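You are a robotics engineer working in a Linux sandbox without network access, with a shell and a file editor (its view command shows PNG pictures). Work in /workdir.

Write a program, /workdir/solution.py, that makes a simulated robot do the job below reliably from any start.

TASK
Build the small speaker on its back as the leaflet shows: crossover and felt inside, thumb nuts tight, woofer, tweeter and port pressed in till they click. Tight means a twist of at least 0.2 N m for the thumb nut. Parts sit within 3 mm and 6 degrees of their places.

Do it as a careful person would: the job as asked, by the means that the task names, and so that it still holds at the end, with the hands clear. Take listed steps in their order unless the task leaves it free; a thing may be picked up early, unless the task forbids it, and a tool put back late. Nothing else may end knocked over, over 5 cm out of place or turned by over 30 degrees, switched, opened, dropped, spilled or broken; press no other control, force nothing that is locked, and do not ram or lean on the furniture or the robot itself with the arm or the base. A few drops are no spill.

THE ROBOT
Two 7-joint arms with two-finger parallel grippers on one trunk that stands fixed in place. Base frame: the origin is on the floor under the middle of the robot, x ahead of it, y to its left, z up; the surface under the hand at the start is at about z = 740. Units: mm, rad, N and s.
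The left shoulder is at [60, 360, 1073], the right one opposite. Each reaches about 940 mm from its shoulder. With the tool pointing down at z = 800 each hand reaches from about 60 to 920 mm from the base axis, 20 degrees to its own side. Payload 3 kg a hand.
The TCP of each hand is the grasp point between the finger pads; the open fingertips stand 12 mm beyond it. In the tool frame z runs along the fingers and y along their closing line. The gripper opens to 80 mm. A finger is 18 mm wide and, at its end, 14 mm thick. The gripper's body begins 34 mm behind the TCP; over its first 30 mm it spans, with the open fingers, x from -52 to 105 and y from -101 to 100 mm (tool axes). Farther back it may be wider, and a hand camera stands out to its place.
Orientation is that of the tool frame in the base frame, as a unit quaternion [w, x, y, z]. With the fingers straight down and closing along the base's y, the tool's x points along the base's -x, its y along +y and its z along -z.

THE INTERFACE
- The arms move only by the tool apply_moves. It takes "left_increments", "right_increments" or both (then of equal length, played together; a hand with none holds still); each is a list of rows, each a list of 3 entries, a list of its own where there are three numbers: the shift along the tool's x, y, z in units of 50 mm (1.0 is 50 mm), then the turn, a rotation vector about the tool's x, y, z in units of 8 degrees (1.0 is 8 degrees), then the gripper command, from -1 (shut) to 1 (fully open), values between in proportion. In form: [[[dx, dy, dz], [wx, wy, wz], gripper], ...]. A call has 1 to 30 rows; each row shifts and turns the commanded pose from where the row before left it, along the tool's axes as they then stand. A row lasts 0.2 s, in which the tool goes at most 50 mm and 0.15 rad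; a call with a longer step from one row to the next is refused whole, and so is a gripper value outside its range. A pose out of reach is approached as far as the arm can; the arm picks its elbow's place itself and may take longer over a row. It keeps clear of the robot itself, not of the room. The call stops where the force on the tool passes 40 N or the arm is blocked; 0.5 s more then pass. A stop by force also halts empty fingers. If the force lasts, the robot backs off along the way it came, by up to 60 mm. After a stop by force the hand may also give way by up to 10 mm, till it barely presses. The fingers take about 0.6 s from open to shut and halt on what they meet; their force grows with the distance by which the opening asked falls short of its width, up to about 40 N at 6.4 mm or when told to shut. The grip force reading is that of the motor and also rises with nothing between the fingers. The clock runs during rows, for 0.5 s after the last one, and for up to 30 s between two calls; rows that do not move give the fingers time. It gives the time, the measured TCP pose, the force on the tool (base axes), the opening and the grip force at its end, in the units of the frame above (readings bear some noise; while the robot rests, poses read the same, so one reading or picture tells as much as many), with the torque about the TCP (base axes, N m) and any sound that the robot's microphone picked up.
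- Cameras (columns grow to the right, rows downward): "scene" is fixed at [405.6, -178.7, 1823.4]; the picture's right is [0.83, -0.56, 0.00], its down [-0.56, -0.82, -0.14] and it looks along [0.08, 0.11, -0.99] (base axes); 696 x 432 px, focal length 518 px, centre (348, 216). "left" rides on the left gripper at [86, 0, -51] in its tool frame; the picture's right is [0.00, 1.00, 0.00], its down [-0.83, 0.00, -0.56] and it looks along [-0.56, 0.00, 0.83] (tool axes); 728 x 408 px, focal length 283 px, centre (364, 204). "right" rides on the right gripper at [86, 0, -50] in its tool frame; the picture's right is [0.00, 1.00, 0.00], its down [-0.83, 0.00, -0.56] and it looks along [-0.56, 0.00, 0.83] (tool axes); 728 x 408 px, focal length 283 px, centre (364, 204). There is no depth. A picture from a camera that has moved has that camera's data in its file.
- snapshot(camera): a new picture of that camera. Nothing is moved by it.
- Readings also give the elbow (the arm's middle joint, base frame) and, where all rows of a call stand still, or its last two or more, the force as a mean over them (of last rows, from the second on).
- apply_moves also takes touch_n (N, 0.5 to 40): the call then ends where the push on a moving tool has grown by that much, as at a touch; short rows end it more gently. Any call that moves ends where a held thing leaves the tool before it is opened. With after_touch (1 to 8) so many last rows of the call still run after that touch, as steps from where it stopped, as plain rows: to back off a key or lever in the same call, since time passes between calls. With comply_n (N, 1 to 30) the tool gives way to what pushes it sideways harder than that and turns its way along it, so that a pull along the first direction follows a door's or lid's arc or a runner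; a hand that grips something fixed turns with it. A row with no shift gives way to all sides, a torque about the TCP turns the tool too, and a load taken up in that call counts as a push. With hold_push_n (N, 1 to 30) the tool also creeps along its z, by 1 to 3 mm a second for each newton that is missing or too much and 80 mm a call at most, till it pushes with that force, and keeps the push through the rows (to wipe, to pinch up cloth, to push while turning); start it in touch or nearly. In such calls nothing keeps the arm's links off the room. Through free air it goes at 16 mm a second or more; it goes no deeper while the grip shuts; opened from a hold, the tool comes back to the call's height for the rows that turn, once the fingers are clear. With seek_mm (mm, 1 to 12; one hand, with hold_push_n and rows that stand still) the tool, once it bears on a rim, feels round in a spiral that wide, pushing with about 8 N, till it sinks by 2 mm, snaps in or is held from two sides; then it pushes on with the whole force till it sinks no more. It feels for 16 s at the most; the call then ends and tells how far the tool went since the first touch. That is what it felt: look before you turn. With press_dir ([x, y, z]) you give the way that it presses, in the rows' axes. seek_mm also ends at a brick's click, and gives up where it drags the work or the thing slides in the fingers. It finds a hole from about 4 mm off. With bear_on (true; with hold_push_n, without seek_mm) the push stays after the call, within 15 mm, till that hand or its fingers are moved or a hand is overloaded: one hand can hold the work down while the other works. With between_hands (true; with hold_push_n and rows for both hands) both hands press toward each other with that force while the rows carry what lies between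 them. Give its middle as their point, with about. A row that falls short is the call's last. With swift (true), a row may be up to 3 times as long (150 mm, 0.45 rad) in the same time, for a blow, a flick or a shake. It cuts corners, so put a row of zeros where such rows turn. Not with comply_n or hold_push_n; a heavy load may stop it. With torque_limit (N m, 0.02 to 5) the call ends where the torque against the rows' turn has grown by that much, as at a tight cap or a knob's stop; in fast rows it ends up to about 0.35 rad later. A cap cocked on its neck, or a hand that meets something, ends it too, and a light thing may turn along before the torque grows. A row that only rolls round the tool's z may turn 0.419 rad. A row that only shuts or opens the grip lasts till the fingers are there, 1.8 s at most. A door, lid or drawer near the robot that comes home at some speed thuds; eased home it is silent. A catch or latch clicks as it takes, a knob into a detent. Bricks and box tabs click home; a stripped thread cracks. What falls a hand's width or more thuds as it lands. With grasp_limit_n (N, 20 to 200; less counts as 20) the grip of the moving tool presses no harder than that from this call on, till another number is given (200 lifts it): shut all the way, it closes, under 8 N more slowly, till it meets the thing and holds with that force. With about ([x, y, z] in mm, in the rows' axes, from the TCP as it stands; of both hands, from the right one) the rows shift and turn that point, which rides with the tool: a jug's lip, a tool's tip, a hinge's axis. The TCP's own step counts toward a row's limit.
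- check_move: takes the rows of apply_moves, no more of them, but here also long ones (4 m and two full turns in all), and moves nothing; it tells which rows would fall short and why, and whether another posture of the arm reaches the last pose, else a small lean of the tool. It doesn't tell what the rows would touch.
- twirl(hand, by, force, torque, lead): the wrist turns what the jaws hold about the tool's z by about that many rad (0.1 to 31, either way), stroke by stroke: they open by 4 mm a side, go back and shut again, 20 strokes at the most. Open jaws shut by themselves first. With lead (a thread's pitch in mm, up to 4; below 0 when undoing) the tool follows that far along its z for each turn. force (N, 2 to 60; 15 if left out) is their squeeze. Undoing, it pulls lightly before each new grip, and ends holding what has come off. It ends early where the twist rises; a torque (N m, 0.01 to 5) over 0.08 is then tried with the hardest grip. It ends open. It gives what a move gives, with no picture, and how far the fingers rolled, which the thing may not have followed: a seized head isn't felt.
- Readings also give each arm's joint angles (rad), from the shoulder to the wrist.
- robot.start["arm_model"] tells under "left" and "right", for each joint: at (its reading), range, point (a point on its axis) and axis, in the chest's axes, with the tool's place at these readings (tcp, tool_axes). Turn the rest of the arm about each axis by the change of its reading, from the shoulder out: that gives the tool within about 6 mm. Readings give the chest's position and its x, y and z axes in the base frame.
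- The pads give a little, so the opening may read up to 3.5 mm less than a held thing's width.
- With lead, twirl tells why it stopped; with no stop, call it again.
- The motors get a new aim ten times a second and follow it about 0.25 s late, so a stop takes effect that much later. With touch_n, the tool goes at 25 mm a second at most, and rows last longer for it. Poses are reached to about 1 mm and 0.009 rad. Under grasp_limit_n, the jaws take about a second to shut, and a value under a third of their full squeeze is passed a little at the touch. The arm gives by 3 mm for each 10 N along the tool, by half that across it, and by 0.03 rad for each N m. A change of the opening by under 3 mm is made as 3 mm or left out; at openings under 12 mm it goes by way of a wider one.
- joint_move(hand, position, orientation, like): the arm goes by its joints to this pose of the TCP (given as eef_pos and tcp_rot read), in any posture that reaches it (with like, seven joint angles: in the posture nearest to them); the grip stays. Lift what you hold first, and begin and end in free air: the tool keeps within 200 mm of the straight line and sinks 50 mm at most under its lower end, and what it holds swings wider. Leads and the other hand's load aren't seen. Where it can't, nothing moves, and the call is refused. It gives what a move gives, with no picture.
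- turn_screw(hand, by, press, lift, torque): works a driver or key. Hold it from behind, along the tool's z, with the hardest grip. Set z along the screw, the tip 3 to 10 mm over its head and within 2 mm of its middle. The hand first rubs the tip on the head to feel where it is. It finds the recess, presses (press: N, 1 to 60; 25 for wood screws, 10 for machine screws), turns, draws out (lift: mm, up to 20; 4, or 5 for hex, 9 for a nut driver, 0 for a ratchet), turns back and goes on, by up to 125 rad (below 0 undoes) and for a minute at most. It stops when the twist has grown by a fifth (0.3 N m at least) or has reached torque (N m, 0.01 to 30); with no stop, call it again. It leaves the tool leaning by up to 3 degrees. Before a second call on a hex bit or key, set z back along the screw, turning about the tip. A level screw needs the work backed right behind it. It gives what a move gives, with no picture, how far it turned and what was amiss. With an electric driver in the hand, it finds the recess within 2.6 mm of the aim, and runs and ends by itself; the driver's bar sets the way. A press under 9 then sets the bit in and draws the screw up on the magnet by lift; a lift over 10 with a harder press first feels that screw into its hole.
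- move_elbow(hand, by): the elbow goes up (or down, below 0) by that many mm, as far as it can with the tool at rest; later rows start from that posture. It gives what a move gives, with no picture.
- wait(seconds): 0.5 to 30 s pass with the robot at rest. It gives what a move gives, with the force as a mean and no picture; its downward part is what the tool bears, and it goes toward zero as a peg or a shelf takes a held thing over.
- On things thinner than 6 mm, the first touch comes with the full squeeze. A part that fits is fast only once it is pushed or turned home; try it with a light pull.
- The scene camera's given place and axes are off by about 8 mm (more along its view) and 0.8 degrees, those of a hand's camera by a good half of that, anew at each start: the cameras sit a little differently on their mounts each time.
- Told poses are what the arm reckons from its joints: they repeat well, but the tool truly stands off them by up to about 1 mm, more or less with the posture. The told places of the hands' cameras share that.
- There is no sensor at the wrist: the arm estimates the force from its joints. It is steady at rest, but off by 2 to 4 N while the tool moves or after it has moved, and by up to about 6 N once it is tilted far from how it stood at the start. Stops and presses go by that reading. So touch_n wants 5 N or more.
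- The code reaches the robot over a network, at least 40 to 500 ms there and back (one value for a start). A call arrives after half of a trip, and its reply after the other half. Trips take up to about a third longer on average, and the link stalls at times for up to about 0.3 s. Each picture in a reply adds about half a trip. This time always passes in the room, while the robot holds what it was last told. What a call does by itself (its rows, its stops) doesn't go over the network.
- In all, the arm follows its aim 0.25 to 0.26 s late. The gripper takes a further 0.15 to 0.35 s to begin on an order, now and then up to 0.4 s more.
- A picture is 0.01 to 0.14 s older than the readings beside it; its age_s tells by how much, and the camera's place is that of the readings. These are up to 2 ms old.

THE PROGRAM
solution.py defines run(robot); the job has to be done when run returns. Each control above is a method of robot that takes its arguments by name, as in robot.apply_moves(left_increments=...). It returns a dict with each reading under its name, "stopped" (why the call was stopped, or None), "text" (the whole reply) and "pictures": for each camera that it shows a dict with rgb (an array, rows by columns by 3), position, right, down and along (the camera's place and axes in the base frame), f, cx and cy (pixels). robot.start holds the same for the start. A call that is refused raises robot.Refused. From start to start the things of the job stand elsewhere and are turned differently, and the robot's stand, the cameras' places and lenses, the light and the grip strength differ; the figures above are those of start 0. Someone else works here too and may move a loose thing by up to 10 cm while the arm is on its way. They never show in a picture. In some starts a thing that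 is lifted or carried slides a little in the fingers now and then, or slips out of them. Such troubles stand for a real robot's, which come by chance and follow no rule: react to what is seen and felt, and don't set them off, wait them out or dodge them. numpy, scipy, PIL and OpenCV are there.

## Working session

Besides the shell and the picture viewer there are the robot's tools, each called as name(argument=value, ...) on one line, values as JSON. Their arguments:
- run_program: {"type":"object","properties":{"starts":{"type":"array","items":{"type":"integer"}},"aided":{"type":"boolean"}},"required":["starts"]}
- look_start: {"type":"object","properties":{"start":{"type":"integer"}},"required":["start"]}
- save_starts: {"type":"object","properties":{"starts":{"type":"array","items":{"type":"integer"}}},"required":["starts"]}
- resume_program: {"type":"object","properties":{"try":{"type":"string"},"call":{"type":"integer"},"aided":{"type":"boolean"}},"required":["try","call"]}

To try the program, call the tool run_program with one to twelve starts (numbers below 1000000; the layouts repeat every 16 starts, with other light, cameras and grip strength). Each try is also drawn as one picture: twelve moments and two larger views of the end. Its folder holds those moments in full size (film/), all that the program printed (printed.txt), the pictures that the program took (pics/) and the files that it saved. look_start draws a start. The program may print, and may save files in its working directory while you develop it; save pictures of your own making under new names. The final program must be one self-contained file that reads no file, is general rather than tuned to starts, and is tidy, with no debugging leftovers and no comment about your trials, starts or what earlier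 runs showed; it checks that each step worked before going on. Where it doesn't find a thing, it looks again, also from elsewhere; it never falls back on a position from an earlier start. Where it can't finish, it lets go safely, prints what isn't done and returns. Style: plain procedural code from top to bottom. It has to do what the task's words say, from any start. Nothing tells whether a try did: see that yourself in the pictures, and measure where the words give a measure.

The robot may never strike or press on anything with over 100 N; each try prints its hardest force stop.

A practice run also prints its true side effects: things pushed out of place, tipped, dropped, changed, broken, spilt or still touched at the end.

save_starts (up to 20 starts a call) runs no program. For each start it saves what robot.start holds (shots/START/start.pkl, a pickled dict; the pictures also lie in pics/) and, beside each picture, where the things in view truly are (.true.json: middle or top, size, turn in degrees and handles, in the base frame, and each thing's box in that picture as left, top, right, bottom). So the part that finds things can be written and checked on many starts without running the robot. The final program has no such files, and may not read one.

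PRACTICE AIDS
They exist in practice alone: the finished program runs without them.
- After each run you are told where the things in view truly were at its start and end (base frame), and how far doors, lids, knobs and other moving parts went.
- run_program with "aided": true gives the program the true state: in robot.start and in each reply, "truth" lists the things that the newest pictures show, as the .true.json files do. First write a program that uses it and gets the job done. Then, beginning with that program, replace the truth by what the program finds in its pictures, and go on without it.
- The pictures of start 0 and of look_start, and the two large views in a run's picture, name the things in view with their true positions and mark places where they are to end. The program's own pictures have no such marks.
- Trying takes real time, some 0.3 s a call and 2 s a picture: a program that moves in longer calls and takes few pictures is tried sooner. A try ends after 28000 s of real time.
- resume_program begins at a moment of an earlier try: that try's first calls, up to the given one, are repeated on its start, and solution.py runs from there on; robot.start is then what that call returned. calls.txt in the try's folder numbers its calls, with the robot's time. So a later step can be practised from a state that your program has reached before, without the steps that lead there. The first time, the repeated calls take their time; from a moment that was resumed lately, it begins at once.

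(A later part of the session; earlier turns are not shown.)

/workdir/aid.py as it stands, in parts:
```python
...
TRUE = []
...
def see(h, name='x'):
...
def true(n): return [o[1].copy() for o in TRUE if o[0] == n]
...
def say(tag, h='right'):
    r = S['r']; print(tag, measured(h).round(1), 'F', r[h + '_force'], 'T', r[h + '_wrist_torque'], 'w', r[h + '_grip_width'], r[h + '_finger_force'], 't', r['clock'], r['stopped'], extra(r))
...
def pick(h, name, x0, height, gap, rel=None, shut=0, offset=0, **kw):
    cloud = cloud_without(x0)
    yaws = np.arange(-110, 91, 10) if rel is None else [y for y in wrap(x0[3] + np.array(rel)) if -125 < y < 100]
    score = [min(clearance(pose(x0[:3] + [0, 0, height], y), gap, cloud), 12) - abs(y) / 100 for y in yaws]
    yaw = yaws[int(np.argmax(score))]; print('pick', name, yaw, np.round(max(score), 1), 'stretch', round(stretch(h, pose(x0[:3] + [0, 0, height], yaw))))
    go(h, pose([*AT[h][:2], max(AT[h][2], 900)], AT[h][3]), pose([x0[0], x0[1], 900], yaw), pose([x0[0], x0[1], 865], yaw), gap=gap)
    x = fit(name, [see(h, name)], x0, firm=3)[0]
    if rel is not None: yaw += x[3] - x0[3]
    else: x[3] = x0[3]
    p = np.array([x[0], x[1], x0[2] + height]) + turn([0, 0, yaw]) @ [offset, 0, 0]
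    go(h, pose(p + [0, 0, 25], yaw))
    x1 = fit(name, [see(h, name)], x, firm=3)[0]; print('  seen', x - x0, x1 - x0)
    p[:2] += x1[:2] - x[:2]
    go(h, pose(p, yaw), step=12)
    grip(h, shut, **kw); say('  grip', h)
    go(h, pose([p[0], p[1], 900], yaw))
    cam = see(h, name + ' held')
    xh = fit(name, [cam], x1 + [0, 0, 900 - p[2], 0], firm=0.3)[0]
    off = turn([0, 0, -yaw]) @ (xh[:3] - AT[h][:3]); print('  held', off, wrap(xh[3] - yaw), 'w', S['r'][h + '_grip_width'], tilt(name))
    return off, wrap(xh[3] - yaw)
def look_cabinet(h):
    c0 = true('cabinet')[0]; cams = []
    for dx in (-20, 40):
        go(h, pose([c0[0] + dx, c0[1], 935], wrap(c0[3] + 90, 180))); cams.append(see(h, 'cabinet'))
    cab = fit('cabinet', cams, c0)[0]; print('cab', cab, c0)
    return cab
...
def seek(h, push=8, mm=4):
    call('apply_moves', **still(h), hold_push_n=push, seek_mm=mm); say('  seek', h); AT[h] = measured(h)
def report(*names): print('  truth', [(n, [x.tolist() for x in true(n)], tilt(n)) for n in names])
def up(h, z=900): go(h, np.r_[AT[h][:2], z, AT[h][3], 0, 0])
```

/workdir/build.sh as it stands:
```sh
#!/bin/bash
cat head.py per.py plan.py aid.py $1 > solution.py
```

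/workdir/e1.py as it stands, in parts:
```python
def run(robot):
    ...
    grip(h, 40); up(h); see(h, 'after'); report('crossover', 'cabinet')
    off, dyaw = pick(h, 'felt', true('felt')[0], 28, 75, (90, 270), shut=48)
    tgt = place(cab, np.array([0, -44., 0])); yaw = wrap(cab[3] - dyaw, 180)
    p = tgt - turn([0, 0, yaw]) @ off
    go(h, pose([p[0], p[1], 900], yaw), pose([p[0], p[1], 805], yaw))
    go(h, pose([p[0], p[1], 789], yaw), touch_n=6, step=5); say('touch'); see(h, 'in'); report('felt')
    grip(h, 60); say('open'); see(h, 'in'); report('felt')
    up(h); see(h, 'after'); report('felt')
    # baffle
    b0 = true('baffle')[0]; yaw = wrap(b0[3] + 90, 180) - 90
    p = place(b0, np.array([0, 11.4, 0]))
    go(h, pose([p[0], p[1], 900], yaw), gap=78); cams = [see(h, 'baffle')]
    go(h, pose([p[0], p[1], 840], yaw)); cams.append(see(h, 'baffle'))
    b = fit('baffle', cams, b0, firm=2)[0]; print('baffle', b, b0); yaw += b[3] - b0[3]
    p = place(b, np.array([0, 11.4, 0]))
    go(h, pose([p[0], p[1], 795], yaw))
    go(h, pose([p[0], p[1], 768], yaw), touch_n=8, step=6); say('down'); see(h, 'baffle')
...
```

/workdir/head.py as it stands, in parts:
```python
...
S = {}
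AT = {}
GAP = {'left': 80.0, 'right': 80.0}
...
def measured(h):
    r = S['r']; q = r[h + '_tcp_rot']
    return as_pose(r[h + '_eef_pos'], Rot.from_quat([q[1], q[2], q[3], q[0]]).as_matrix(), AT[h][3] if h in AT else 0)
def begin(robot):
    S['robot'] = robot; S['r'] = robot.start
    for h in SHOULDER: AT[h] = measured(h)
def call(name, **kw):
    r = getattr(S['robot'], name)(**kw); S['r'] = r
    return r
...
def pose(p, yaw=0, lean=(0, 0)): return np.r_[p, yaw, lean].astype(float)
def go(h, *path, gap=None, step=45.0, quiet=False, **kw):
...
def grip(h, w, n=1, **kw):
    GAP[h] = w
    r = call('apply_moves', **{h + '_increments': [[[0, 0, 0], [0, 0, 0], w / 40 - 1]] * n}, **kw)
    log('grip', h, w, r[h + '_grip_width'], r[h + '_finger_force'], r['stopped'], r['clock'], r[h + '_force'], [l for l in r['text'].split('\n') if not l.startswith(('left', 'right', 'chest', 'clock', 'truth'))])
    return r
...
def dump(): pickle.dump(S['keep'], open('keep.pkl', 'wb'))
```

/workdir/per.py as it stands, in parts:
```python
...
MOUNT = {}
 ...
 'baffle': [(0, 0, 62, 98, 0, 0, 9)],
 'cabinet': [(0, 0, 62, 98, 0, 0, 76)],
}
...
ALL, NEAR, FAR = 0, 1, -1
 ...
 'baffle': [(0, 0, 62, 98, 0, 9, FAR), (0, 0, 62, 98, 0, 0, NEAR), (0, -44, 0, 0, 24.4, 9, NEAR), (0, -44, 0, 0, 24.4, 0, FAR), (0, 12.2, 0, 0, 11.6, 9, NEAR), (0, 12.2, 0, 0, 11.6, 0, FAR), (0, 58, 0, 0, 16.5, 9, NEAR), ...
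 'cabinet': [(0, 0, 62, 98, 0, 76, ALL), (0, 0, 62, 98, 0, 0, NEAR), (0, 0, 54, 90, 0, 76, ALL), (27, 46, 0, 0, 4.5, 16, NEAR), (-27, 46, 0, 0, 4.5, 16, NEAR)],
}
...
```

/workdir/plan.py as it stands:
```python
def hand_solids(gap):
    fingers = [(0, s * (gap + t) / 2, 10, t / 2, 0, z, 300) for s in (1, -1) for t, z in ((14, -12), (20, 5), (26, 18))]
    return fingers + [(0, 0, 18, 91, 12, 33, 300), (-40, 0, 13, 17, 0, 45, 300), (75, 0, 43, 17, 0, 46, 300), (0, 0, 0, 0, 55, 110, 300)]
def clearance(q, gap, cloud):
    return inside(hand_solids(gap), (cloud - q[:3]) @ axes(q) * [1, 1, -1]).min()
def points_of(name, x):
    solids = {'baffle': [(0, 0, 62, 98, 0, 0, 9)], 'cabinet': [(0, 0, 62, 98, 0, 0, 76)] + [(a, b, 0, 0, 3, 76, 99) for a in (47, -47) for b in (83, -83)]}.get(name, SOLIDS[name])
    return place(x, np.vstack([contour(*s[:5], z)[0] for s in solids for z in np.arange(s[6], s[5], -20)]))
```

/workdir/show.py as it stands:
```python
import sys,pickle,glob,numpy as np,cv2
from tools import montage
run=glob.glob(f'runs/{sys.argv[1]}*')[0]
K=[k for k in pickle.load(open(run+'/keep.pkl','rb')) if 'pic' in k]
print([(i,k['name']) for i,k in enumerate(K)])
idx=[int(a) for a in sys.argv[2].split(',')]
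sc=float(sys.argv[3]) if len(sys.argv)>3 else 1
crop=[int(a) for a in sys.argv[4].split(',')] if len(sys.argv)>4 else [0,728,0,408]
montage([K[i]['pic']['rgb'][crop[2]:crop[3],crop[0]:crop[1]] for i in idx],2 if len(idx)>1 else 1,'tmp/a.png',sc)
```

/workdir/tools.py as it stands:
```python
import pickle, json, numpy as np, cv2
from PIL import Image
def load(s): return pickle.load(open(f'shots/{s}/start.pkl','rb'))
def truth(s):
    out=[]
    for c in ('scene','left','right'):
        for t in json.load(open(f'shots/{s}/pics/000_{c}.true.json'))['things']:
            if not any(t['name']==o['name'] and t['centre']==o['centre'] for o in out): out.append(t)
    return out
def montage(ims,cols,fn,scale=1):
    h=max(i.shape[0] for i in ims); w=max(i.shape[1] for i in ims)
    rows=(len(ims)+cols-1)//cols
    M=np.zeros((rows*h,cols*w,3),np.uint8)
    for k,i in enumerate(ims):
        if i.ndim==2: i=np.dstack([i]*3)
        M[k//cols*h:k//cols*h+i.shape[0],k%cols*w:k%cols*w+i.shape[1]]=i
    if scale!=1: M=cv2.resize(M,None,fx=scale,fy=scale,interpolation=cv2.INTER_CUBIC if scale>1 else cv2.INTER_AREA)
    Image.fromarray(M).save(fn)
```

```bash
cd /workdir && cut -c1-200 runs/013*/printed.txt | head -30; python show.py 013 9,12,13,14,15,16
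```

```text
mount (array([ 0.91, -3.27, -0.63, -0.45, -0.08,  0.39]), np.float64(0.9115207698170107), np.float64(-0.19379976935757706), np.float64(0.19473908799054093))
cab [ 663.83 -210.05  740.66  -90.02] [ 662. -210.  740.  -90.]
pick crossover -95.0 11.0 stretch 583
  seen [-0.42 -1.91 -0.08 -0.31] [-0.63 -1.18 -0.07 -0.35]
  grip [654.7 -67.9 770.5 -95.2  -0.1   0.2] F [0.6, -1.2, -0.9] T [0.08, 0.19, 0.08] w 23.4 44.9 t 29.6 None ["right joints allow a turn about the tool's z of: [0.349, -6.283]"]
  held [  0.13   0.46 -30.33] 0.004203064958971936 w 23.4 [0]
touch [ 708.7 -210.1  786.7  -90.2   -0.2    0. ] F [-1.7, -1.0, -0.4] T [0.39, -0.06, 0.12] w 23.4 44.9 t 36.1 stopped in row 9 (right hand): the force on the tool changed by as much as was asked; th
  truth [('crossover', [[712.0, -209.0, 756.0, -91.0]], [0]), ('cabinet', [[666.0, -210.0, 740.0, -90.0]], [0])]
pick felt 19.0 -8.3 stretch 677
  seen [-0.45 -0.34 -1.05 -0.51] [-0.01 -0.22 -1.3  -0.63]
  grip [757.5 -62.1 768.4  18.6   0.2   0. ] F [0.1, -0.8, -1.1] T [0.18, 0.28, 0.04] w 55.0 35.8 t 48.3 None ["right joints allow a turn about the tool's z of: [2.269, -4.014]"]
  held [  1.2   -0.11 -29.5 ] -89.82030030321458 w 55.0 [0]
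touch [ 619.1 -209.5  788.9   -0.1    0.     0.2] F [-0.1, -0.6, -0.4] T [0.19, 0.04, 0.27] w 55.0 35.6 t 54.0 None ["right joints allow a turn about the tool's z of: [2.443, -4.538]"]
  truth [('felt', [[618.0, -209.0, 760.0, -90.0]], [0])]
open [ 619.  -209.5  788.9   -0.1    0.     0.1] F [-1.9, -1.2, 2.1] T [0.44, -0.21, 0.34] w 55.6 0.0 t 60.1 None ["right joints allow a turn about the tool's z of: [2.443, -4.538]"]
  truth [('felt', [[618.0, -209.0, 760.0, -90.0]], [0])]
  truth [('felt', [[618.0, -209.0, 869.0, -90.0]], [1])]
baffle [ 690.1  -406.5   760.95  -79.89] [ 690. -405.  762.  -80.]
go right [ 701.3 -404.5  795.   -79.9    0.     0. ] err [ 1.   1.2 23.6  0.2 -0.2  0.5] stopped in row 2 (right hand): the force on the tool passed its limit at 40 N (the readings are from after the 
down [ 702.3 -403.3  818.6  -79.7   -0.     0.5] F [-1.2, -0.3, -0.1] T [0.08, -0.12, -0.13] w 55.8 0.0 t 69.3 stopped in row 2 (right hand): the force on the tool changed by as much as was asked; the
grip [ 702.3 -403.3  818.6  -79.7   -0.     0.5] F [-1.1, -0.2, -0.4] T [0.09, -0.07, -0.1] w 55.0 41.3 t 71.3 None ["right joints allow a turn about the tool's z of: [1.222, -5.411]", 'stops so far: 
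  truth [('baffle', [[690.0, -405.0, 762.0, -80.0]], [0])]
held [  2.63 -12.15 -59.62] -0.040777566596347015
touch [ 675.7 -207.   817.6  -90.    -0.2    0. ] F [-0.7, -1.0, -1.7] T [0.02, 0.0, 0.13] w 55.0 41.2 t 78.7 None ["right joints allow a turn about the tool's z of: [0.873, -6.109]", 'stops so far: 1
  truth [('baffle', [[690.0, -405.0, 762.0, -80.0]], [0]), ('cabinet', [[709.9581109339985, -448.09115348192677, 765.0, -170.0]], [2])]
  truth [('baffle', [[690.0, -405.0, 762.0, -80.0]], [0]), ('cabinet', [[709.9581109339985, -448.09115348192677, 765.0, -170.0]], [2])]
pick nut 0 12.0 stretch 378
  seen [ 0.73 -0.4  -0.    0.  ] [ 0.   -0.27  0.03 -4.2 ]
  grip [ 503.2 -285.5  754.    -0.1   -0.1   -0.1] F [0.2, -1.1, -0.3] T [0.23, 0.14, 0.08] w 22.3 45.1 t 91.4 None ["right joints allow a turn about the tool's z of: [2.793, -4.712]", 'stops so far: 
  held [ -0.25  -0.7  -14.18] 113.86370024976515 w 22.3 [0, 0, 0, 0]
[(0, 'survey'), (1, 'survey'), (2, 'survey'), (3, 'survey'), (4, 'cabinet'), (5, 'cabinet'), (6, 'crossover'), (7, 'crossover'), (8, 'crossover held'), (9, 'after'), (10, 'felt'), (11, 'felt'), (12, 'felt held'), (13, 'in'), (14, 'in'), (15, 'after'), (16, 'baffle'), (17, 'baffle'), (18, 'baffle'), (19, 'held'), (20, 'over'), (21, 'over'), (22, 'in'), (23, 'after'), (24, 'nut'), (25, 'nut'), (26, 'nut held'), (27, 'over'), (28, 'over')]
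```

View /workdir/tmp/a.png

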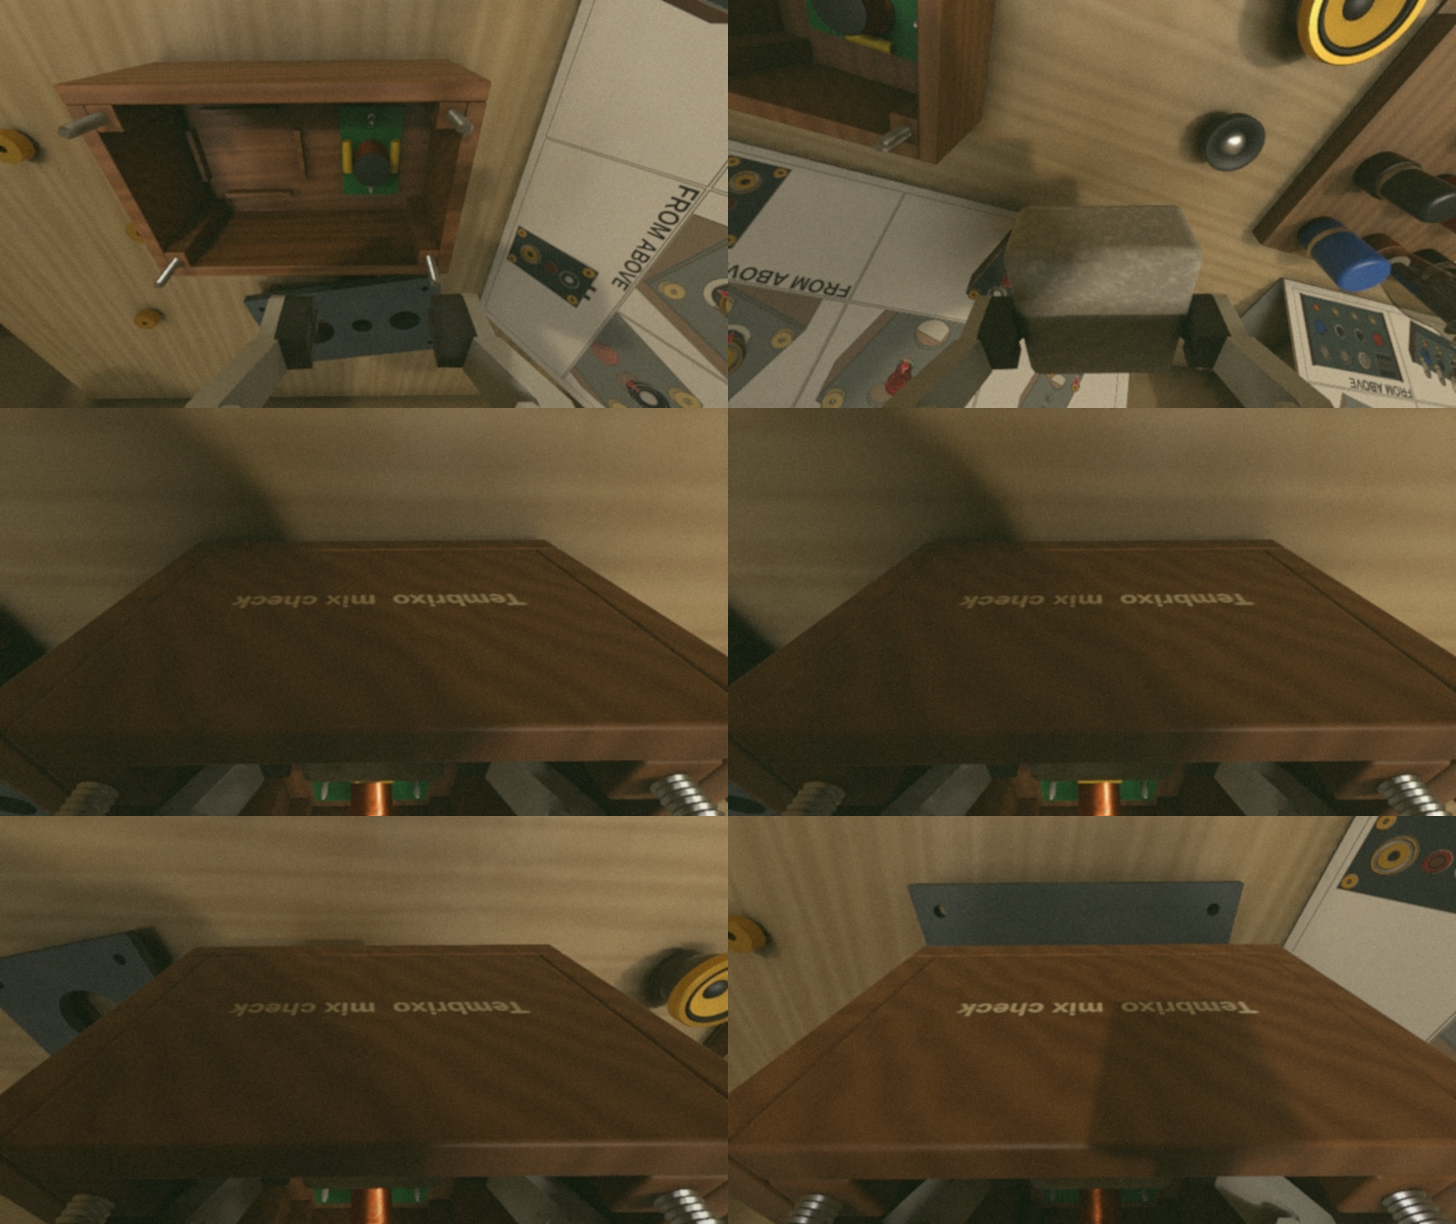

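```bash
cd /workdir && cat runs/013*/calls.txt | sed -n 24,45p | tr '\n' ';'
cat > e2.py <<'E'
def run(robot):
    begin(robot); h='right'; GAP[h]=40; MOUNT[h]=np.array([ 0.91, -3.27, -0.63, -0.45, -0.08,  0.39])
    p=[640,-209.5]
    go(h, pose([*p,900]), pose([*p,830]))
    for z in (816,812,808,804,800,796,792):
        go(h, pose([*p,z])); grip(h,80); print(z, measured(h)[:3], S['r']['right_grip_width']); grip(h,45)
    up(h); see(h); report('cabinet')
    # body half width against the studs
    c=true('cabinet')[0]
    go(h, pose([c[0],c[1],900]), pose([c[0],c[1],800]), gap=10); go(h, pose([c[0]-25,c[1],786]))
    go(h, pose([c[0]-75,c[1],786]), touch_n=4, step=2); say('side'); up(h); see(h); report('cabinet')
    go(h, pose([c[0],c[1],900]), pose([c[0],c[1],800]), gap=10); go(h, pose([c[0]+25,c[1],800]))
    go(h, pose([c[0]+75,c[1],800]), touch_n=4, step=2); say('side'); up(h); see(h); report('cabinet')
    dump()
E
./build.sh e2.py
```

```text
24 37.2 s apply_moves;25 38.7 s apply_moves;26 38.9 s snapshot;27 43.5 s apply_moves;28 43.8 s snapshot;29 45.2 s apply_moves;30 45.5 s snapshot;31 46.9 s apply_moves;32 48.3 s apply_moves;33 49.8 s apply_moves;34 50.0 s snapshot;35 52.5 s apply_moves;36 54.0 s apply_moves;37 54.2 s snapshot;38 60.1 s apply_moves;39 60.4 s snapshot;40 61.8 s apply_moves;41 62.1 s snapshot;42 64.9 s apply_moves;43 65.2 s snapshot;44 66.5 s apply_moves;45 66.7 s snapshot;
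```

resume_program(try="013_start14", call=26, aided=true)

```text
start 14: the program ran to its end; ended at 111 s after 34 calls; force stops 0; side effects: none; picture: runs/014_start14/film.png
truly, at the start (base frame, mm): speaker cabinet middle [668.0, -210.0, 789.0], turned -90.0 degrees; crossover board middle [655.0, -67.0, 754.0], turned -95.0 degrees; felt block middle [757.0, -62.0, 753.0], turned -71.0 degrees; baffle board middle [690.0, -405.0, 766.0], turned -80.0 degrees; woofer middle [628.0, 40.0, 759.0], turned 59.0 degrees; tweeter middle [718.0, 29.0, 752.0], turned 140.0 degrees; port tube middle [428.0, -44.0, 758.0], turned 75.0 degrees; thumb nut middle [503.0, -285.0, 747.0], turned 118.0 degrees; thumb nut middle [481.0, -64.0, 747.0], turned 119.0 degrees; thumb nut middle [448.0, -419.0, 747.0], turned 108.0 degrees; thumb nut middle [438.0, -202.0, 747.0], turned 89.0 degrees; short glass valve middle [641.0, 205.0, 788.0], turned -90.0 degrees; metal valve middle [703.0, 145.0, 779.0], turned -90.0 degrees; transformer module middle [703.0, 205.0, 775.0], turned -90.0 degrees; control knob middle [572.0, 181.0, 754.0], turned -90.0 degrees; short glass valve middle [703.0, 265.0, 788.0], turned -90.0 degrees
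truly, at the end (base frame, mm): speaker cabinet middle [667.0, -210.0, 789.0], turned -90.0 degrees; crossover board middle [708.0, -210.0, 770.0], turned -91.0 degrees; felt block middle [757.0, -62.0, 753.0], turned -71.0 degrees; baffle board middle [690.0, -405.0, 766.0], turned -80.0 degrees; woofer middle [628.0, 40.0, 759.0], turned 59.0 degrees; tweeter middle [718.0, 29.0, 752.0], turned 140.0 degrees; port tube middle [428.0, -44.0, 758.0], turned 75.0 degrees; thumb nut middle [503.0, -285.0, 747.0], turned 118.0 degrees; thumb nut middle [481.0, -64.0, 747.0], turned 119.0 degrees; thumb nut middle [448.0, -419.0, 747.0], turned 108.0 degrees; thumb nut middle [438.0, -202.0, 747.0], turned 89.0 degrees; leaflet middle [934.0, -200.0, 873.0], turned -90.0 degrees; baffle rest middle [669.0, -409.0, 751.0], turned -80.0 degrees; metal valve middle [703.0, 145.0, 779.0], turned -90.0 degrees; transformer module middle [765.0, 145.0, 780.0], turned -90.0 degrees; control knob middle [572.0, 275.0, 754.0], turned -90.0 degrees
816 [ 640.7 -210.   815.2] 78.1
812 [ 640.1 -210.2  812.8] 78.1
808 [ 640.4 -209.9  807.8] 70.0
804 [ 640.4 -210.2  803.6] 65.2
800 [ 640.4 -210.1  799.7] 60.6
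796 [ 640.1 -210.4  795.1] 55.9
792 [ 640.1 -210.4  791.9] 55.8
  truth [('cabinet', [[664.0, -210.0, 740.0, -90.0]], [0])]
side [ 600.  -210.8  786.6   -0.2    0.     0.1] F [0.1, -1.0, -1.5] T [0.26, 0.21, 0.06] w 9.6 0.0 t 100.6 stopped in row 22 (right hand): the force on the tool changed by as much as was asked; the commanded pose now lies on the row's line, as far along as the tool got ["right joints allow a turn about the tool's z of: [2.443, -4.538]", "stopped in row 22 (right hand): the force on the tool changed by as much as was asked; the commanded pose now lies on the row's line, as far along as the tool got"]
  truth [('cabinet', [[661.0009138290617, -209.8952855613763, 740.0, -91.0]], [0])]
side [ 723.5 -208.7  800.     0.3    0.2    0.1] F [-1.9, -1.0, -1.9] T [0.12, -0.07, 0.07] w 9.6 0.0 t 109.5 stopped in row 19 (right hand): the force on the tool changed by as much as was asked; the commanded pose now lies on the row's line, as far along as the tool got ["right joints allow a turn about the tool's z of: [2.269, -4.363]", "stopped in row 19 (right hand): the force on the tool changed by as much as was asked; the commanded pose now lies on the row's line, as far along as the tool got"]
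  truth [('cabinet', [[661.0, -210.0, 740.0, -90.0]], [0])]
```

```bash
cd /workdir
python - <<'E'
s=open('plan.py').read()
s=s.replace("((14, -12), (20, 5), (26, 18))","((15, -12), (19, 3), (22, 8), (26, 14))").replace("[(0, 0, 18, 91, 12, 33, 300),","[(0, 0, 8, 93, 10, 33, 300), (0, 0, 18, 91, 12, 54, 300),")
open('plan.py','w').write(s)
e=open('e1.py').read()
i=e.index("    # baffle")
open('e2.py','w').write('''def run(robot):
    begin(robot); h='right'; GAP[h]=48; MOUNT[h]=np.array([ 0.91, -3.27, -0.63, -0.45, -0.08,  0.39])
    go(h, AT[h]+[2,0,-3,0,0,0]); see(h,'in'); report('felt')
    grip(h, 59); say('open'); see(h,'in'); report('felt')
    up(h); see(h,'after'); report('felt','cabinet')
    go(h, pose([600,-250,1000])); see(h)
    cab = look_cabinet(h)
'''+e[i:])
E
./build.sh e2.py
```

```text
(no output)
```

resume_program(try="013_start14", call=35, aided=true)

```text
start 14: the program ran to its end; ended at 103 s after 43 calls; force stops 0; side effects: spk nut1 is still touched; picture: runs/015_start14/film.png
truly, at the start (base frame, mm): speaker cabinet middle [668.0, -210.0, 789.0], turned -90.0 degrees; crossover board middle [655.0, -67.0, 754.0], turned -95.0 degrees; felt block middle [757.0, -62.0, 753.0], turned -71.0 degrees; baffle board middle [690.0, -405.0, 766.0], turned -80.0 degrees; woofer middle [628.0, 40.0, 759.0], turned 59.0 degrees; tweeter middle [718.0, 29.0, 752.0], turned 140.0 degrees; port tube middle [428.0, -44.0, 758.0], turned 75.0 degrees; thumb nut middle [503.0, -285.0, 747.0], turned 118.0 degrees; thumb nut middle [481.0, -64.0, 747.0], turned 119.0 degrees; thumb nut middle [448.0, -419.0, 747.0], turned 108.0 degrees; thumb nut middle [438.0, -202.0, 747.0], turned 89.0 degrees; short glass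 valve middle [641.0, 205.0, 788.0], turned -90.0 degrees; metal valve middle [703.0, 145.0, 779.0], turned -90.0 degrees; transformer module middle [703.0, 205.0, 775.0], turned -90.0 degrees; control knob middle [572.0, 181.0, 754.0], turned -90.0 degrees; short glass valve middle [703.0, 265.0, 788.0], turned -90.0 degrees
truly, at the end (base frame, mm): speaker cabinet middle [672.0, -210.0, 789.0], turned -90.0 degrees; crossover board middle [712.0, -210.0, 770.0], turned -90.0 degrees; felt block middle [620.0, -210.0, 765.0], turned -90.0 degrees; baffle board middle [666.0, -211.0, 822.0], turned -90.0 degrees; woofer middle [628.0, 40.0, 759.0], turned 59.0 degrees; tweeter middle [718.0, 29.0, 752.0], turned 140.0 degrees; port tube middle [428.0, -44.0, 758.0], turned 75.0 degrees; thumb nut middle [597.0, -255.0, 834.0], turned 114.0 degrees; thumb nut middle [481.0, -64.0, 747.0], turned 119.0 degrees; thumb nut middle [448.0, -419.0, 747.0], turned 108.0 degrees; thumb nut middle [438.0, -202.0, 747.0], turned 89.0 degrees; baffle rest middle [669.0, -409.0, 751.0], turned -80.0 degrees; leaflet middle [934.0, -200.0, 873.0], turned -90.0 degrees; control knob middle [572.0, 275.0, 754.0], turned -90.0 degrees; lamp lens middle [572.0, 134.0, 754.0], turned -90.0 degrees; control knob middle [572.0, 228.0, 754.0], turned -90.0 degrees
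 -1.1] T [-0.08, -0.01, 0.19] w 60.6 44.9 t 72.1 None ["right joints allow a turn about the tool's z of: [1.222, -5.585]"]
  truth [('baffle', [[690.0, -404.0, 894.0, -80.0]], [0])]
held [ -2.24 -11.42  -6.06] 0.001958895247412329
touch [ 678.3 -213.1  845.3  -90.1   -0.2    0. ] F [0.3, -1.7, -1.8] T [0.11, 0.17, 0.22] w 60.6 45.2 t 78.0 stopped in row 5 (right hand): the force on the tool changed by as much as was asked; the commanded pose now lies on the row's line, as far along as the tool got ["right joints allow a turn about the tool's z of: [0.873, -5.934]", "stopped in row 5 (right hand): the force on the tool changed by as much as was asked; the commanded pose now lies on the row's line, as far along as the tool got"]
  seek [ 676.4 -213.8  824.3  -90.2    0.1   -1.1] F [0.9, -0.4, -1.5] T [-0.09, -0.13, 0.04] w 60.4 44.2 t 82.6 stopped in row 3 (right hand): it sank and bears again, or is held from two sides; the commanded pose is now the measured one ["right joints allow a turn about the tool's z of: [0.873, -5.934]", 'the right tool went since the first touch: [-2.1, -0.7, -21.3]', 'stopped in row 3 (right hand): it sank and bears again, or is held from two sides; the commanded pose is now the measured one']
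  truth [('baffle', [[666.0, -211.0, 818.0, -90.0]], [0]), ('cabinet', [[666.0, -210.0, 740.0, -90.0]], [0])]
  truth [('baffle', [[666.0, -211.0, 818.0, -90.0]], [0]), ('cabinet', [[666.0, -210.0, 740.0, -90.0]], [0])]
pick nut 0 12.0 stretch 378
  seen [ 0.76 -0.23  0.    0.  ] [ 0.23 -0.14 -0.   -4.58]
  grip [ 503.6 -285.   753.9    0.2   -0.3    0.1] F [1.0, 0.0, -1.1] T [0.1, 0.29, 0.09] w 22.6 44.9 t 95.3 None ["right joints allow a turn about the tool's z of: [2.793, -4.712]"]
  held [-13.17  -1.29  -5.95] 132.80063670580557 w 22.6 [0, 0, 0, 0]
touch [ 597.9 -255.4  839.9    0.2    0.1    0.1] F [-0.2, -1.1, -1.0] T [0.18, 0.04, -0.02] w 22.6 45.0 t 103.0 stopped in row 14 (right hand): the force on the tool changed by as much as was asked; the commanded pose now lies on the row's line, as far along as the tool got ["right joints allow a turn about the tool's z of: [2.618, -4.538]", "stopped in row 14 (right hand): the force on the tool changed by as much as was asked; the commanded pose now lies on the row's line, as far along as the tool got"]
  truth [('nut', [[503.0, -285.0, 886.0, 114.0], [597.0, -255.0, 827.0, 114.0], [481.0, -64.0, 740.0, 119.0], [448.0, -419.0, 740.0, 108.0], [438.0, -202.0, 740.0, 89.0]], [0, 0, 0, 0, 0])]
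```

```bash
cd /workdir && cut -c1-170 runs/015*/printed.txt | head -12; python show.py 015 2,7,9,10,11,13,16,17
```

```text
  truth [('felt', [[620.0, -210.0, 773.0, -90.0]], [0])]
open [ 621.  -210.   801.2   -0.1    0.     0.2] F [0.7, 0.5, -1.5] T [-0.02, 0.09, 0.21] w 59.1 0.0 t 55.2 None ["right joints allow a turn about the tool's z of: [2.443
  truth [('felt', [[620.0, -210.0, 752.0, -90.0]], [0])]
  truth [('felt', [[620.0, -210.0, 752.0, -90.0]], [0]), ('cabinet', [[665.0, -210.0, 740.0, -90.0]], [0])]
cab [ 667.12 -210.07  740.7   -90.24] [ 665. -210.  740.  -90.]
baffle [ 690.14 -406.53  761.65  -79.92] [ 690. -405.  762.  -80.]
down [ 701.3 -405.6  768.7  -80.    -0.1   -0.2] F [-0.6, -0.5, -1.2] T [0.01, -0.06, 0.23] w 78.1 0.1 t 69.8 None ["right joints allow a turn about the tool's z of: [1.2
grip [ 701.1 -405.6  768.3  -80.    -0.1   -0.2] F [-0.6, -0.2, -1.1] T [-0.08, -0.01, 0.19] w 60.6 44.9 t 72.1 None ["right joints allow a turn about the tool's z of: [1
  truth [('baffle', [[690.0, -404.0, 894.0, -80.0]], [0])]
held [ -2.24 -11.42  -6.06] 0.001958895247412329
touch [ 678.3 -213.1  845.3  -90.1   -0.2    0. ] F [0.3, -1.7, -1.8] T [0.11, 0.17, 0.22] w 60.6 45.2 t 78.0 stopped in row 5 (right hand): the force on the tool changed
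  seek [ 676.4 -213.8  824.3  -90.2    0.1   -1.1] F [0.9, -0.4, -1.5] T [-0.09, -0.13, 0.04] w 60.4 44.2 t 82.6 stopped in row 3 (right hand): it sank and bears again, o
[(0, 'in'), (1, 'in'), (2, 'after'), (3, 'x'), (4, 'cabinet'), (5, 'cabinet'), (6, 'baffle'), (7, 'baffle'), (8, 'baffle'), (9, 'held'), (10, 'over'), (11, 'over'), (12, 'in'), (13, 'after'), (14, 'nut'), (15, 'nut'), (16, 'nut held'), (17, 'over'), (18, 'over')]
```

View /workdir/tmp/a.png

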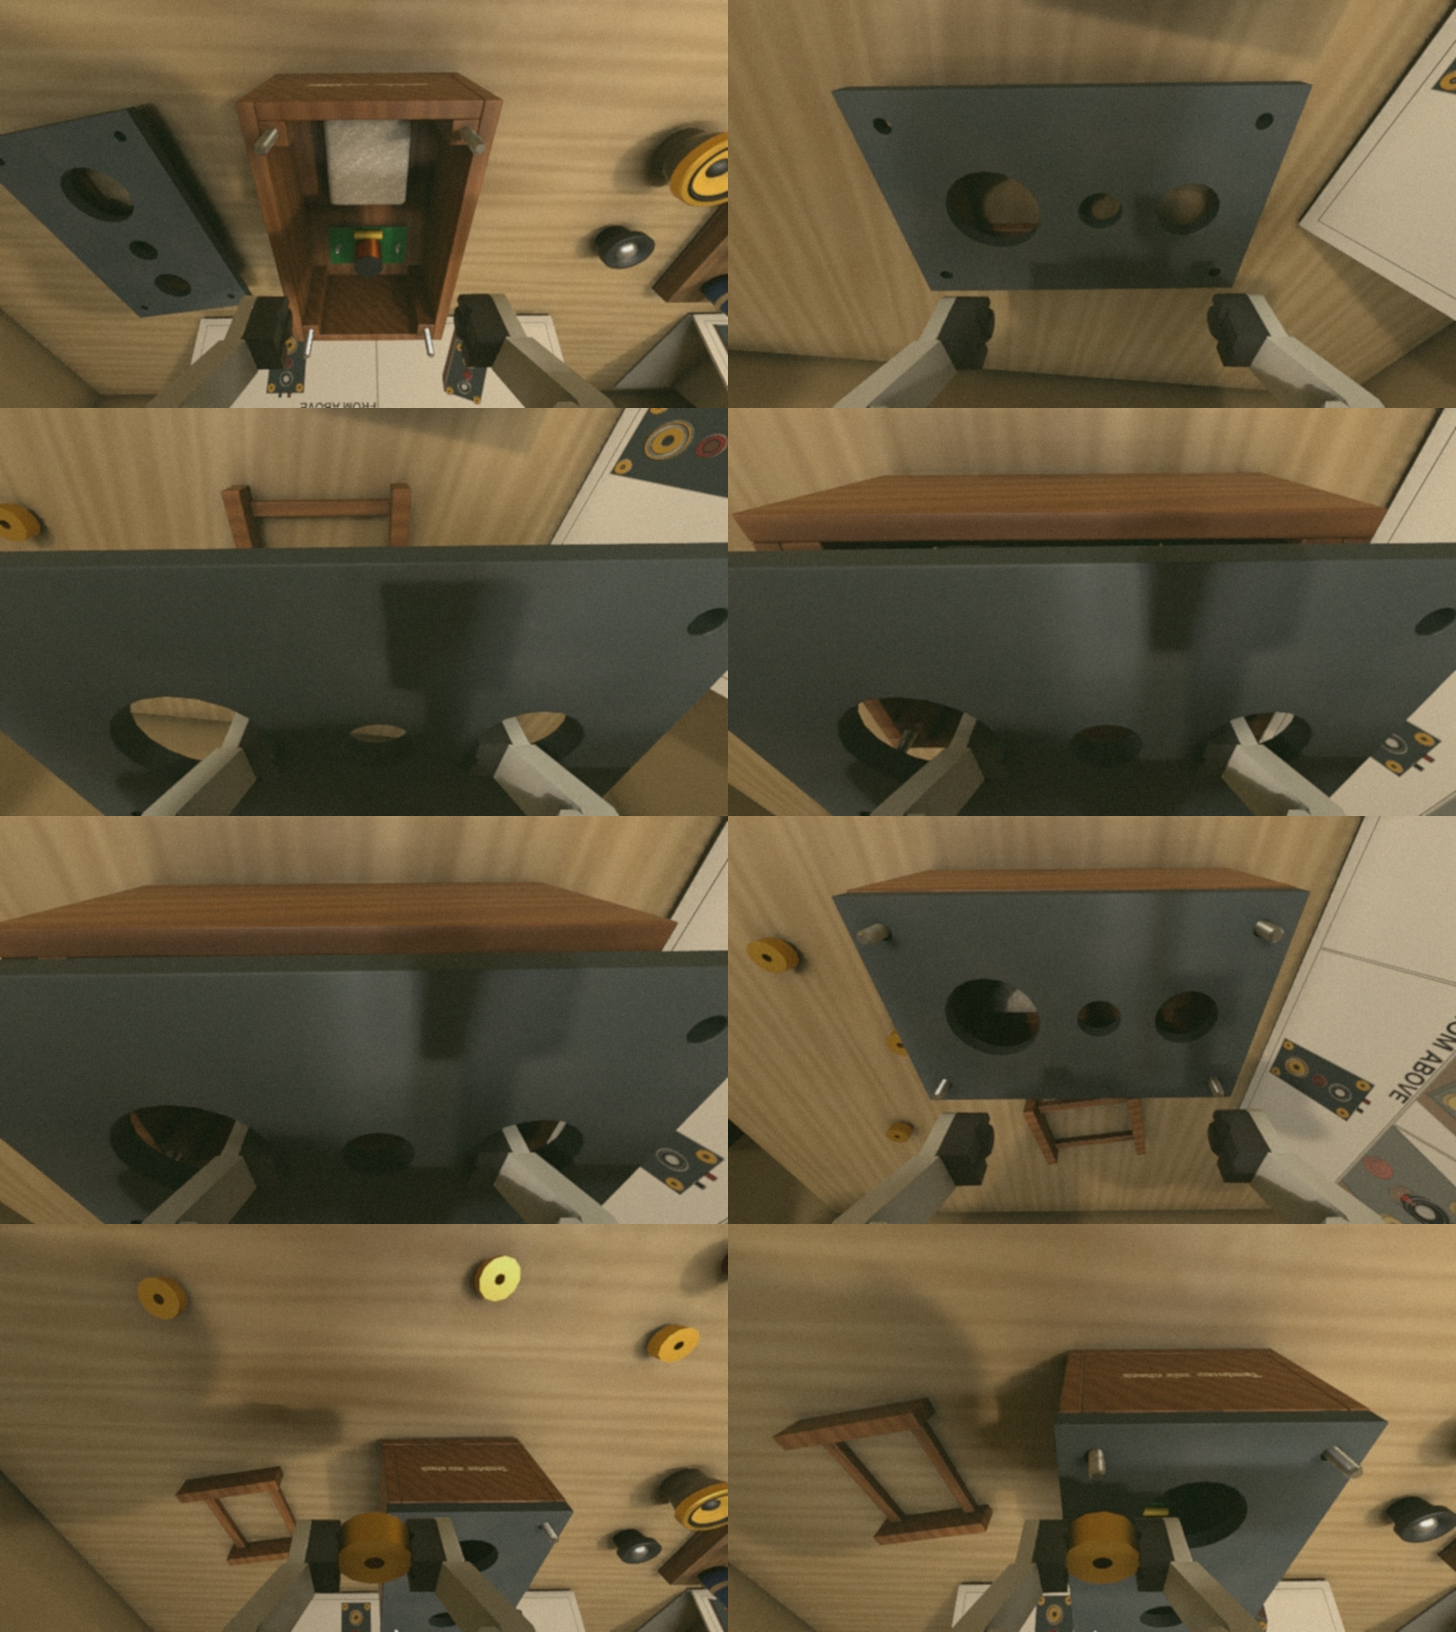

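```bash
cd /workdir && cat runs/015*/calls.txt | tail -16 | tr '\n' ';'
python - <<'E'
s=open('per.py').read()
s=s.replace("'cabinet': [(0, 0, 62, 98, 0, 76, ALL), (0, 0, 62, 98, 0, 0, NEAR), (0, 0, 54, 90, 0, 76, ALL),","'cabinet': [(0, 0, 62, 98, 0, 77.6, ALL), (0, 0, 62, 98, 0, 2.4, NEAR), (0, 0, 54, 90, 0, 77.6, ALL),").replace("0, 0, 76)","0, 0, 78)")
open('per.py','w').write(s)
s=open('plan.py').read().replace("76","78");open('plan.py','w').write(s)
s=open('aid.py').read().replace("firm=0.3","firm=5");open('aid.py','w').write(s)
E
cat > e2.py <<'E'
def run(robot):
    begin(robot); h='right'; GAP[h]=0; MOUNT[h]=np.array([ 0.91, -3.27, -0.63, -0.45, -0.08,  0.39])
    go(h, pose([583,-257,880])); see(h); report('cabinet','baffle')
    go(h, pose([583,-257,860])); see(h)
    go(h, pose([583,-257,835]), touch_n=6, step=2); say('touch'); see(h, 'over'); TRUE[:]=[]; see(h); report('nut')
    if AT[h][2]>851: seek(h, 6, 3); TRUE[:]=[]; see(h); report('nut')
    for k in range(3):
        r=call('twirl', hand=h, by=6.28, lead=1.5, torque=0.3); say('twirl'); TRUE[:]=[]; see(h); report('nut','cabinet')
    dump()
E
./build.sh e2.py
```

```text
63 82.8 s snapshot;64 84.1 s apply_moves;65 85.2 s apply_moves;66 85.5 s snapshot;67 90.0 s apply_moves;68 90.2 s snapshot;69 91.7 s apply_moves;70 91.9 s snapshot;71 93.4 s apply_moves;72 95.3 s apply_moves;73 97.0 s apply_moves;74 97.2 s snapshot;75 99.1 s apply_moves;76 99.3 s snapshot;77 103.0 s apply_moves;78 103.2 s snapshot;
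```

resume_program(try="015_start14", call=76, aided=true)

```text
start 14: the program ran to its end; ended at 194 s after 13 calls; force stops 0; side effects: none; picture: runs/016_start14/film.png
truly, at the start (base frame, mm): speaker cabinet middle [668.0, -210.0, 789.0], turned -90.0 degrees; crossover board middle [655.0, -67.0, 754.0], turned -95.0 degrees; felt block middle [757.0, -62.0, 753.0], turned -71.0 degrees; baffle board middle [690.0, -405.0, 766.0], turned -80.0 degrees; woofer middle [628.0, 40.0, 759.0], turned 59.0 degrees; tweeter middle [718.0, 29.0, 752.0], turned 140.0 degrees; port tube middle [428.0, -44.0, 758.0], turned 75.0 degrees; thumb nut middle [503.0, -285.0, 747.0], turned 118.0 degrees; thumb nut middle [481.0, -64.0, 747.0], turned 119.0 degrees; thumb nut middle [448.0, -419.0, 747.0], turned 108.0 degrees; thumb nut middle [438.0, -202.0, 747.0], turned 89.0 degrees; short glass valve middle [641.0, 205.0, 788.0], turned -90.0 degrees; metal valve middle [703.0, 145.0, 779.0], turned -90.0 degrees; transformer module middle [703.0, 205.0, 775.0], turned -90.0 degrees; control knob middle [572.0, 181.0, 754.0], turned -90.0 degrees; short glass valve middle [703.0, 265.0, 788.0], turned -90.0 degrees
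truly, at the end (base frame, mm): speaker cabinet middle [668.0, -212.0, 789.0], turned -90.0 degrees; crossover board middle [708.0, -211.0, 770.0], turned -91.0 degrees; felt block middle [617.0, -211.0, 765.0], turned -90.0 degrees; baffle board middle [663.0, -212.0, 822.0], turned -90.0 degrees; woofer middle [628.0, 40.0, 759.0], turned 59.0 degrees; tweeter middle [718.0, 29.0, 752.0], turned 140.0 degrees; port tube middle [428.0, -44.0, 758.0], turned 75.0 degrees; thumb nut middle [579.0, -258.0, 837.0], turned 112.0 degrees; thumb nut middle [481.0, -64.0, 747.0], turned 119.0 degrees; thumb nut middle [448.0, -419.0, 747.0], turned 108.0 degrees; thumb nut middle [438.0, -202.0, 747.0], turned 89.0 degrees; baffle rest middle [669.0, -409.0, 751.0], turned -80.0 degrees; leaflet middle [934.0, -200.0, 873.0], turned -90.0 degrees; control knob middle [572.0, 275.0, 754.0], turned -90.0 degrees; lamp lens middle [572.0, 134.0, 754.0], turned -90.0 degrees; control knob middle [572.0, 228.0, 754.0], turned -90.0 degrees
  truth [('cabinet', [[666.0, -210.0, 740.0, -90.0]], [0]), ('baffle', [[666.0, -211.0, 818.0, -90.0]], [0])]
touch [ 582.5 -256.6  845.9   -0.2   -0.1    0. ] F [-0.2, -2.1, 0.5] T [0.17, 0.07, 0.32] w 22.6 45.1 t 104.8 stopped in row 9 (right hand): the force on the tool changed by as much as was asked; the commanded pose now lies on the row's line, as far along as the tool got ["right joints allow a turn about the tool's z of: [2.618, -4.538]", "stopped in row 9 (right hand): the force on the tool changed by as much as was asked; the commanded pose now lies on the row's line, as far along as the tool got"]
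  truth [('nut', [[582.0, -256.0, 833.0, 114.0], [481.0, -64.0, 740.0, 119.0], [448.0, -419.0, 740.0, 108.0], [438.0, -202.0, 740.0, 89.0]], [0, 0, 0, 0])]
twirl [ 581.7 -257.4  844.4   -0.3   -0.    -0.2] F [-0.5, -0.7, -0.9] T [0.07, -0.03, 0.12] w 35.9 0.1 t 133.8 None ['fingers rolled: 6.283', 'strokes: 4']
  truth [('nut', [[581.0, -257.0, 832.0, 112.0], [481.0, -64.0, 740.0, 119.0], [448.0, -419.0, 740.0, 108.0], [438.0, -202.0, 740.0, 89.0]], [0, 0, 0, 0]), ('cabinet', [[665.0, -211.0, 740.0, -90.0]], [0])]
twirl [ 580.5 -257.3  843.1   -0.5   -0.8   -0.5] F [-0.7, -1.2, -1.5] T [0.06, 0.03, 0.21] w 35.9 0.0 t 163.4 None ['fingers rolled: 6.283', 'strokes: 4']
  truth [('nut', [[580.0, -257.0, 831.0, 112.0], [481.0, -64.0, 740.0, 119.0], [448.0, -419.0, 740.0, 108.0], [438.0, -202.0, 740.0, 89.0]], [0, 0, 0, 0]), ('cabinet', [[663.0, -211.0, 740.0, -90.0]], [0])]
twirl [ 579.6 -258.1  842.7   -0.7   -1.2   -1.1] F [-1.2, -0.4, -1.1] T [0.06, 0.08, -0.03] w 35.9 0.1 t 193.1 None ['fingers rolled: 6.283', 'strokes: 4']
  truth [('nut', [[579.0, -258.0, 830.0, 112.0], [481.0, -64.0, 740.0, 119.0], [448.0, -419.0, 740.0, 108.0], [438.0, -202.0, 740.0, 89.0]], [0, 0, 0, 0]), ('cabinet', [[662.0, -212.0, 740.0, -90.0]], [0])]
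```

```bash
cd /workdir && cat runs/016*/printed.txt | cut -c1-700
```

```text
  truth [('cabinet', [[666.0, -210.0, 740.0, -90.0]], [0]), ('baffle', [[666.0, -211.0, 818.0, -90.0]], [0])]
touch [ 582.5 -256.6  845.9   -0.2   -0.1    0. ] F [-0.2, -2.1, 0.5] T [0.17, 0.07, 0.32] w 22.6 45.1 t 104.8 stopped in row 9 (right hand): the force on the tool changed by as much as was asked; the commanded pose now lies on the row's line, as far along as the tool got ["right joints allow a turn about the tool's z of: [2.618, -4.538]", "stopped in row 9 (right hand): the force on the tool changed by as much as was asked; the commanded pose now lies on the row's line, as far along as the tool got"]
  truth [('nut', [[582.0, -256.0, 833.0, 114.0], [481.0, -64.0, 740.0, 119.0], [448.0, -419.0, 740.0, 108.0], [438.0, -202.0, 740.0, 89.0]], [0, 0, 0, 0])]
twirl [ 581.7 -257.4  844.4   -0.3   -0.    -0.2] F [-0.5, -0.7, -0.9] T [0.07, -0.03, 0.12] w 35.9 0.1 t 133.8 None ['fingers rolled: 6.283', 'strokes: 4']
  truth [('nut', [[581.0, -257.0, 832.0, 112.0], [481.0, -64.0, 740.0, 119.0], [448.0, -419.0, 740.0, 108.0], [438.0, -202.0, 740.0, 89.0]], [0, 0, 0, 0]), ('cabinet', [[665.0, -211.0, 740.0, -90.0]], [0])]
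twirl [ 580.5 -257.3  843.1   -0.5   -0.8   -0.5] F [-0.7, -1.2, -1.5] T [0.06, 0.03, 0.21] w 35.9 0.0 t 163.4 None ['fingers rolled: 6.283', 'strokes: 4']
  truth [('nut', [[580.0, -257.0, 831.0, 112.0], [481.0, -64.0, 740.0, 119.0], [448.0, -419.0, 740.0, 108.0], [438.0, -202.0, 740.0, 89.0]], [0, 0, 0, 0]), ('cabinet', [[663.0, -211.0, 740.0, -90.0]], [0])]
twirl [ 579.6 -258.1  842.7   -0.7   -1.2   -1.1] F [-1.2, -0.4, -1.1] T [0.06, 0.08, -0.03] w 35.9 0.1 t 193.1 None ['fingers rolled: 6.283', 'strokes: 4']
  truth [('nut', [[579.0, -258.0, 830.0, 112.0], [481.0, -64.0, 740.0, 119.0], [448.0, -419.0, 740.0, 108.0], [438.0, -202.0, 740.0, 89.0]], [0, 0, 0, 0]), ('cabinet', [[662.0, -212.0, 740.0, -90.0]], [0])]
```

```bash
cd /workdir && cat runs/016*/calls.txt | tail -13 | tr '\n' ';'
cat > e2.py <<'E'
def run(robot):
    begin(robot); h='right'; GAP[h]=36; MOUNT[h]=np.array([ 0.91, -3.27, -0.63, -0.45, -0.08,  0.39])
    r=call('twirl', hand=h, by=31, lead=1.0, torque=0.3); say('twirl'); TRUE[:]=[]; see(h); report('nut','cabinet')
    print(r['text'][-600:])
    AT[h]=measured(h)
    grip(h,0); say('grip')
    for k in range(6):
        r=call('apply_moves', right_increments=[[[0,0,0],[0,0,0.1],-1]]*1+[[[0,0,0],[0,0,0],-1]]*3); say('t')
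    TRUE[:]=[]; see(h); report('nut','cabinet')
    grip(h,40); say('open')
    dump()
E
./build.sh e2.py
```

```text
77 100.5 s apply_moves;78 100.8 s snapshot;79 101.8 s apply_moves;80 102.1 s snapshot;81 104.8 s apply_moves;82 105.1 s snapshot;83 105.4 s snapshot;84 133.8 s twirl;85 134.0 s snapshot;86 163.4 s twirl;87 163.7 s snapshot;88 193.1 s twirl;89 193.3 s snapshot;
```

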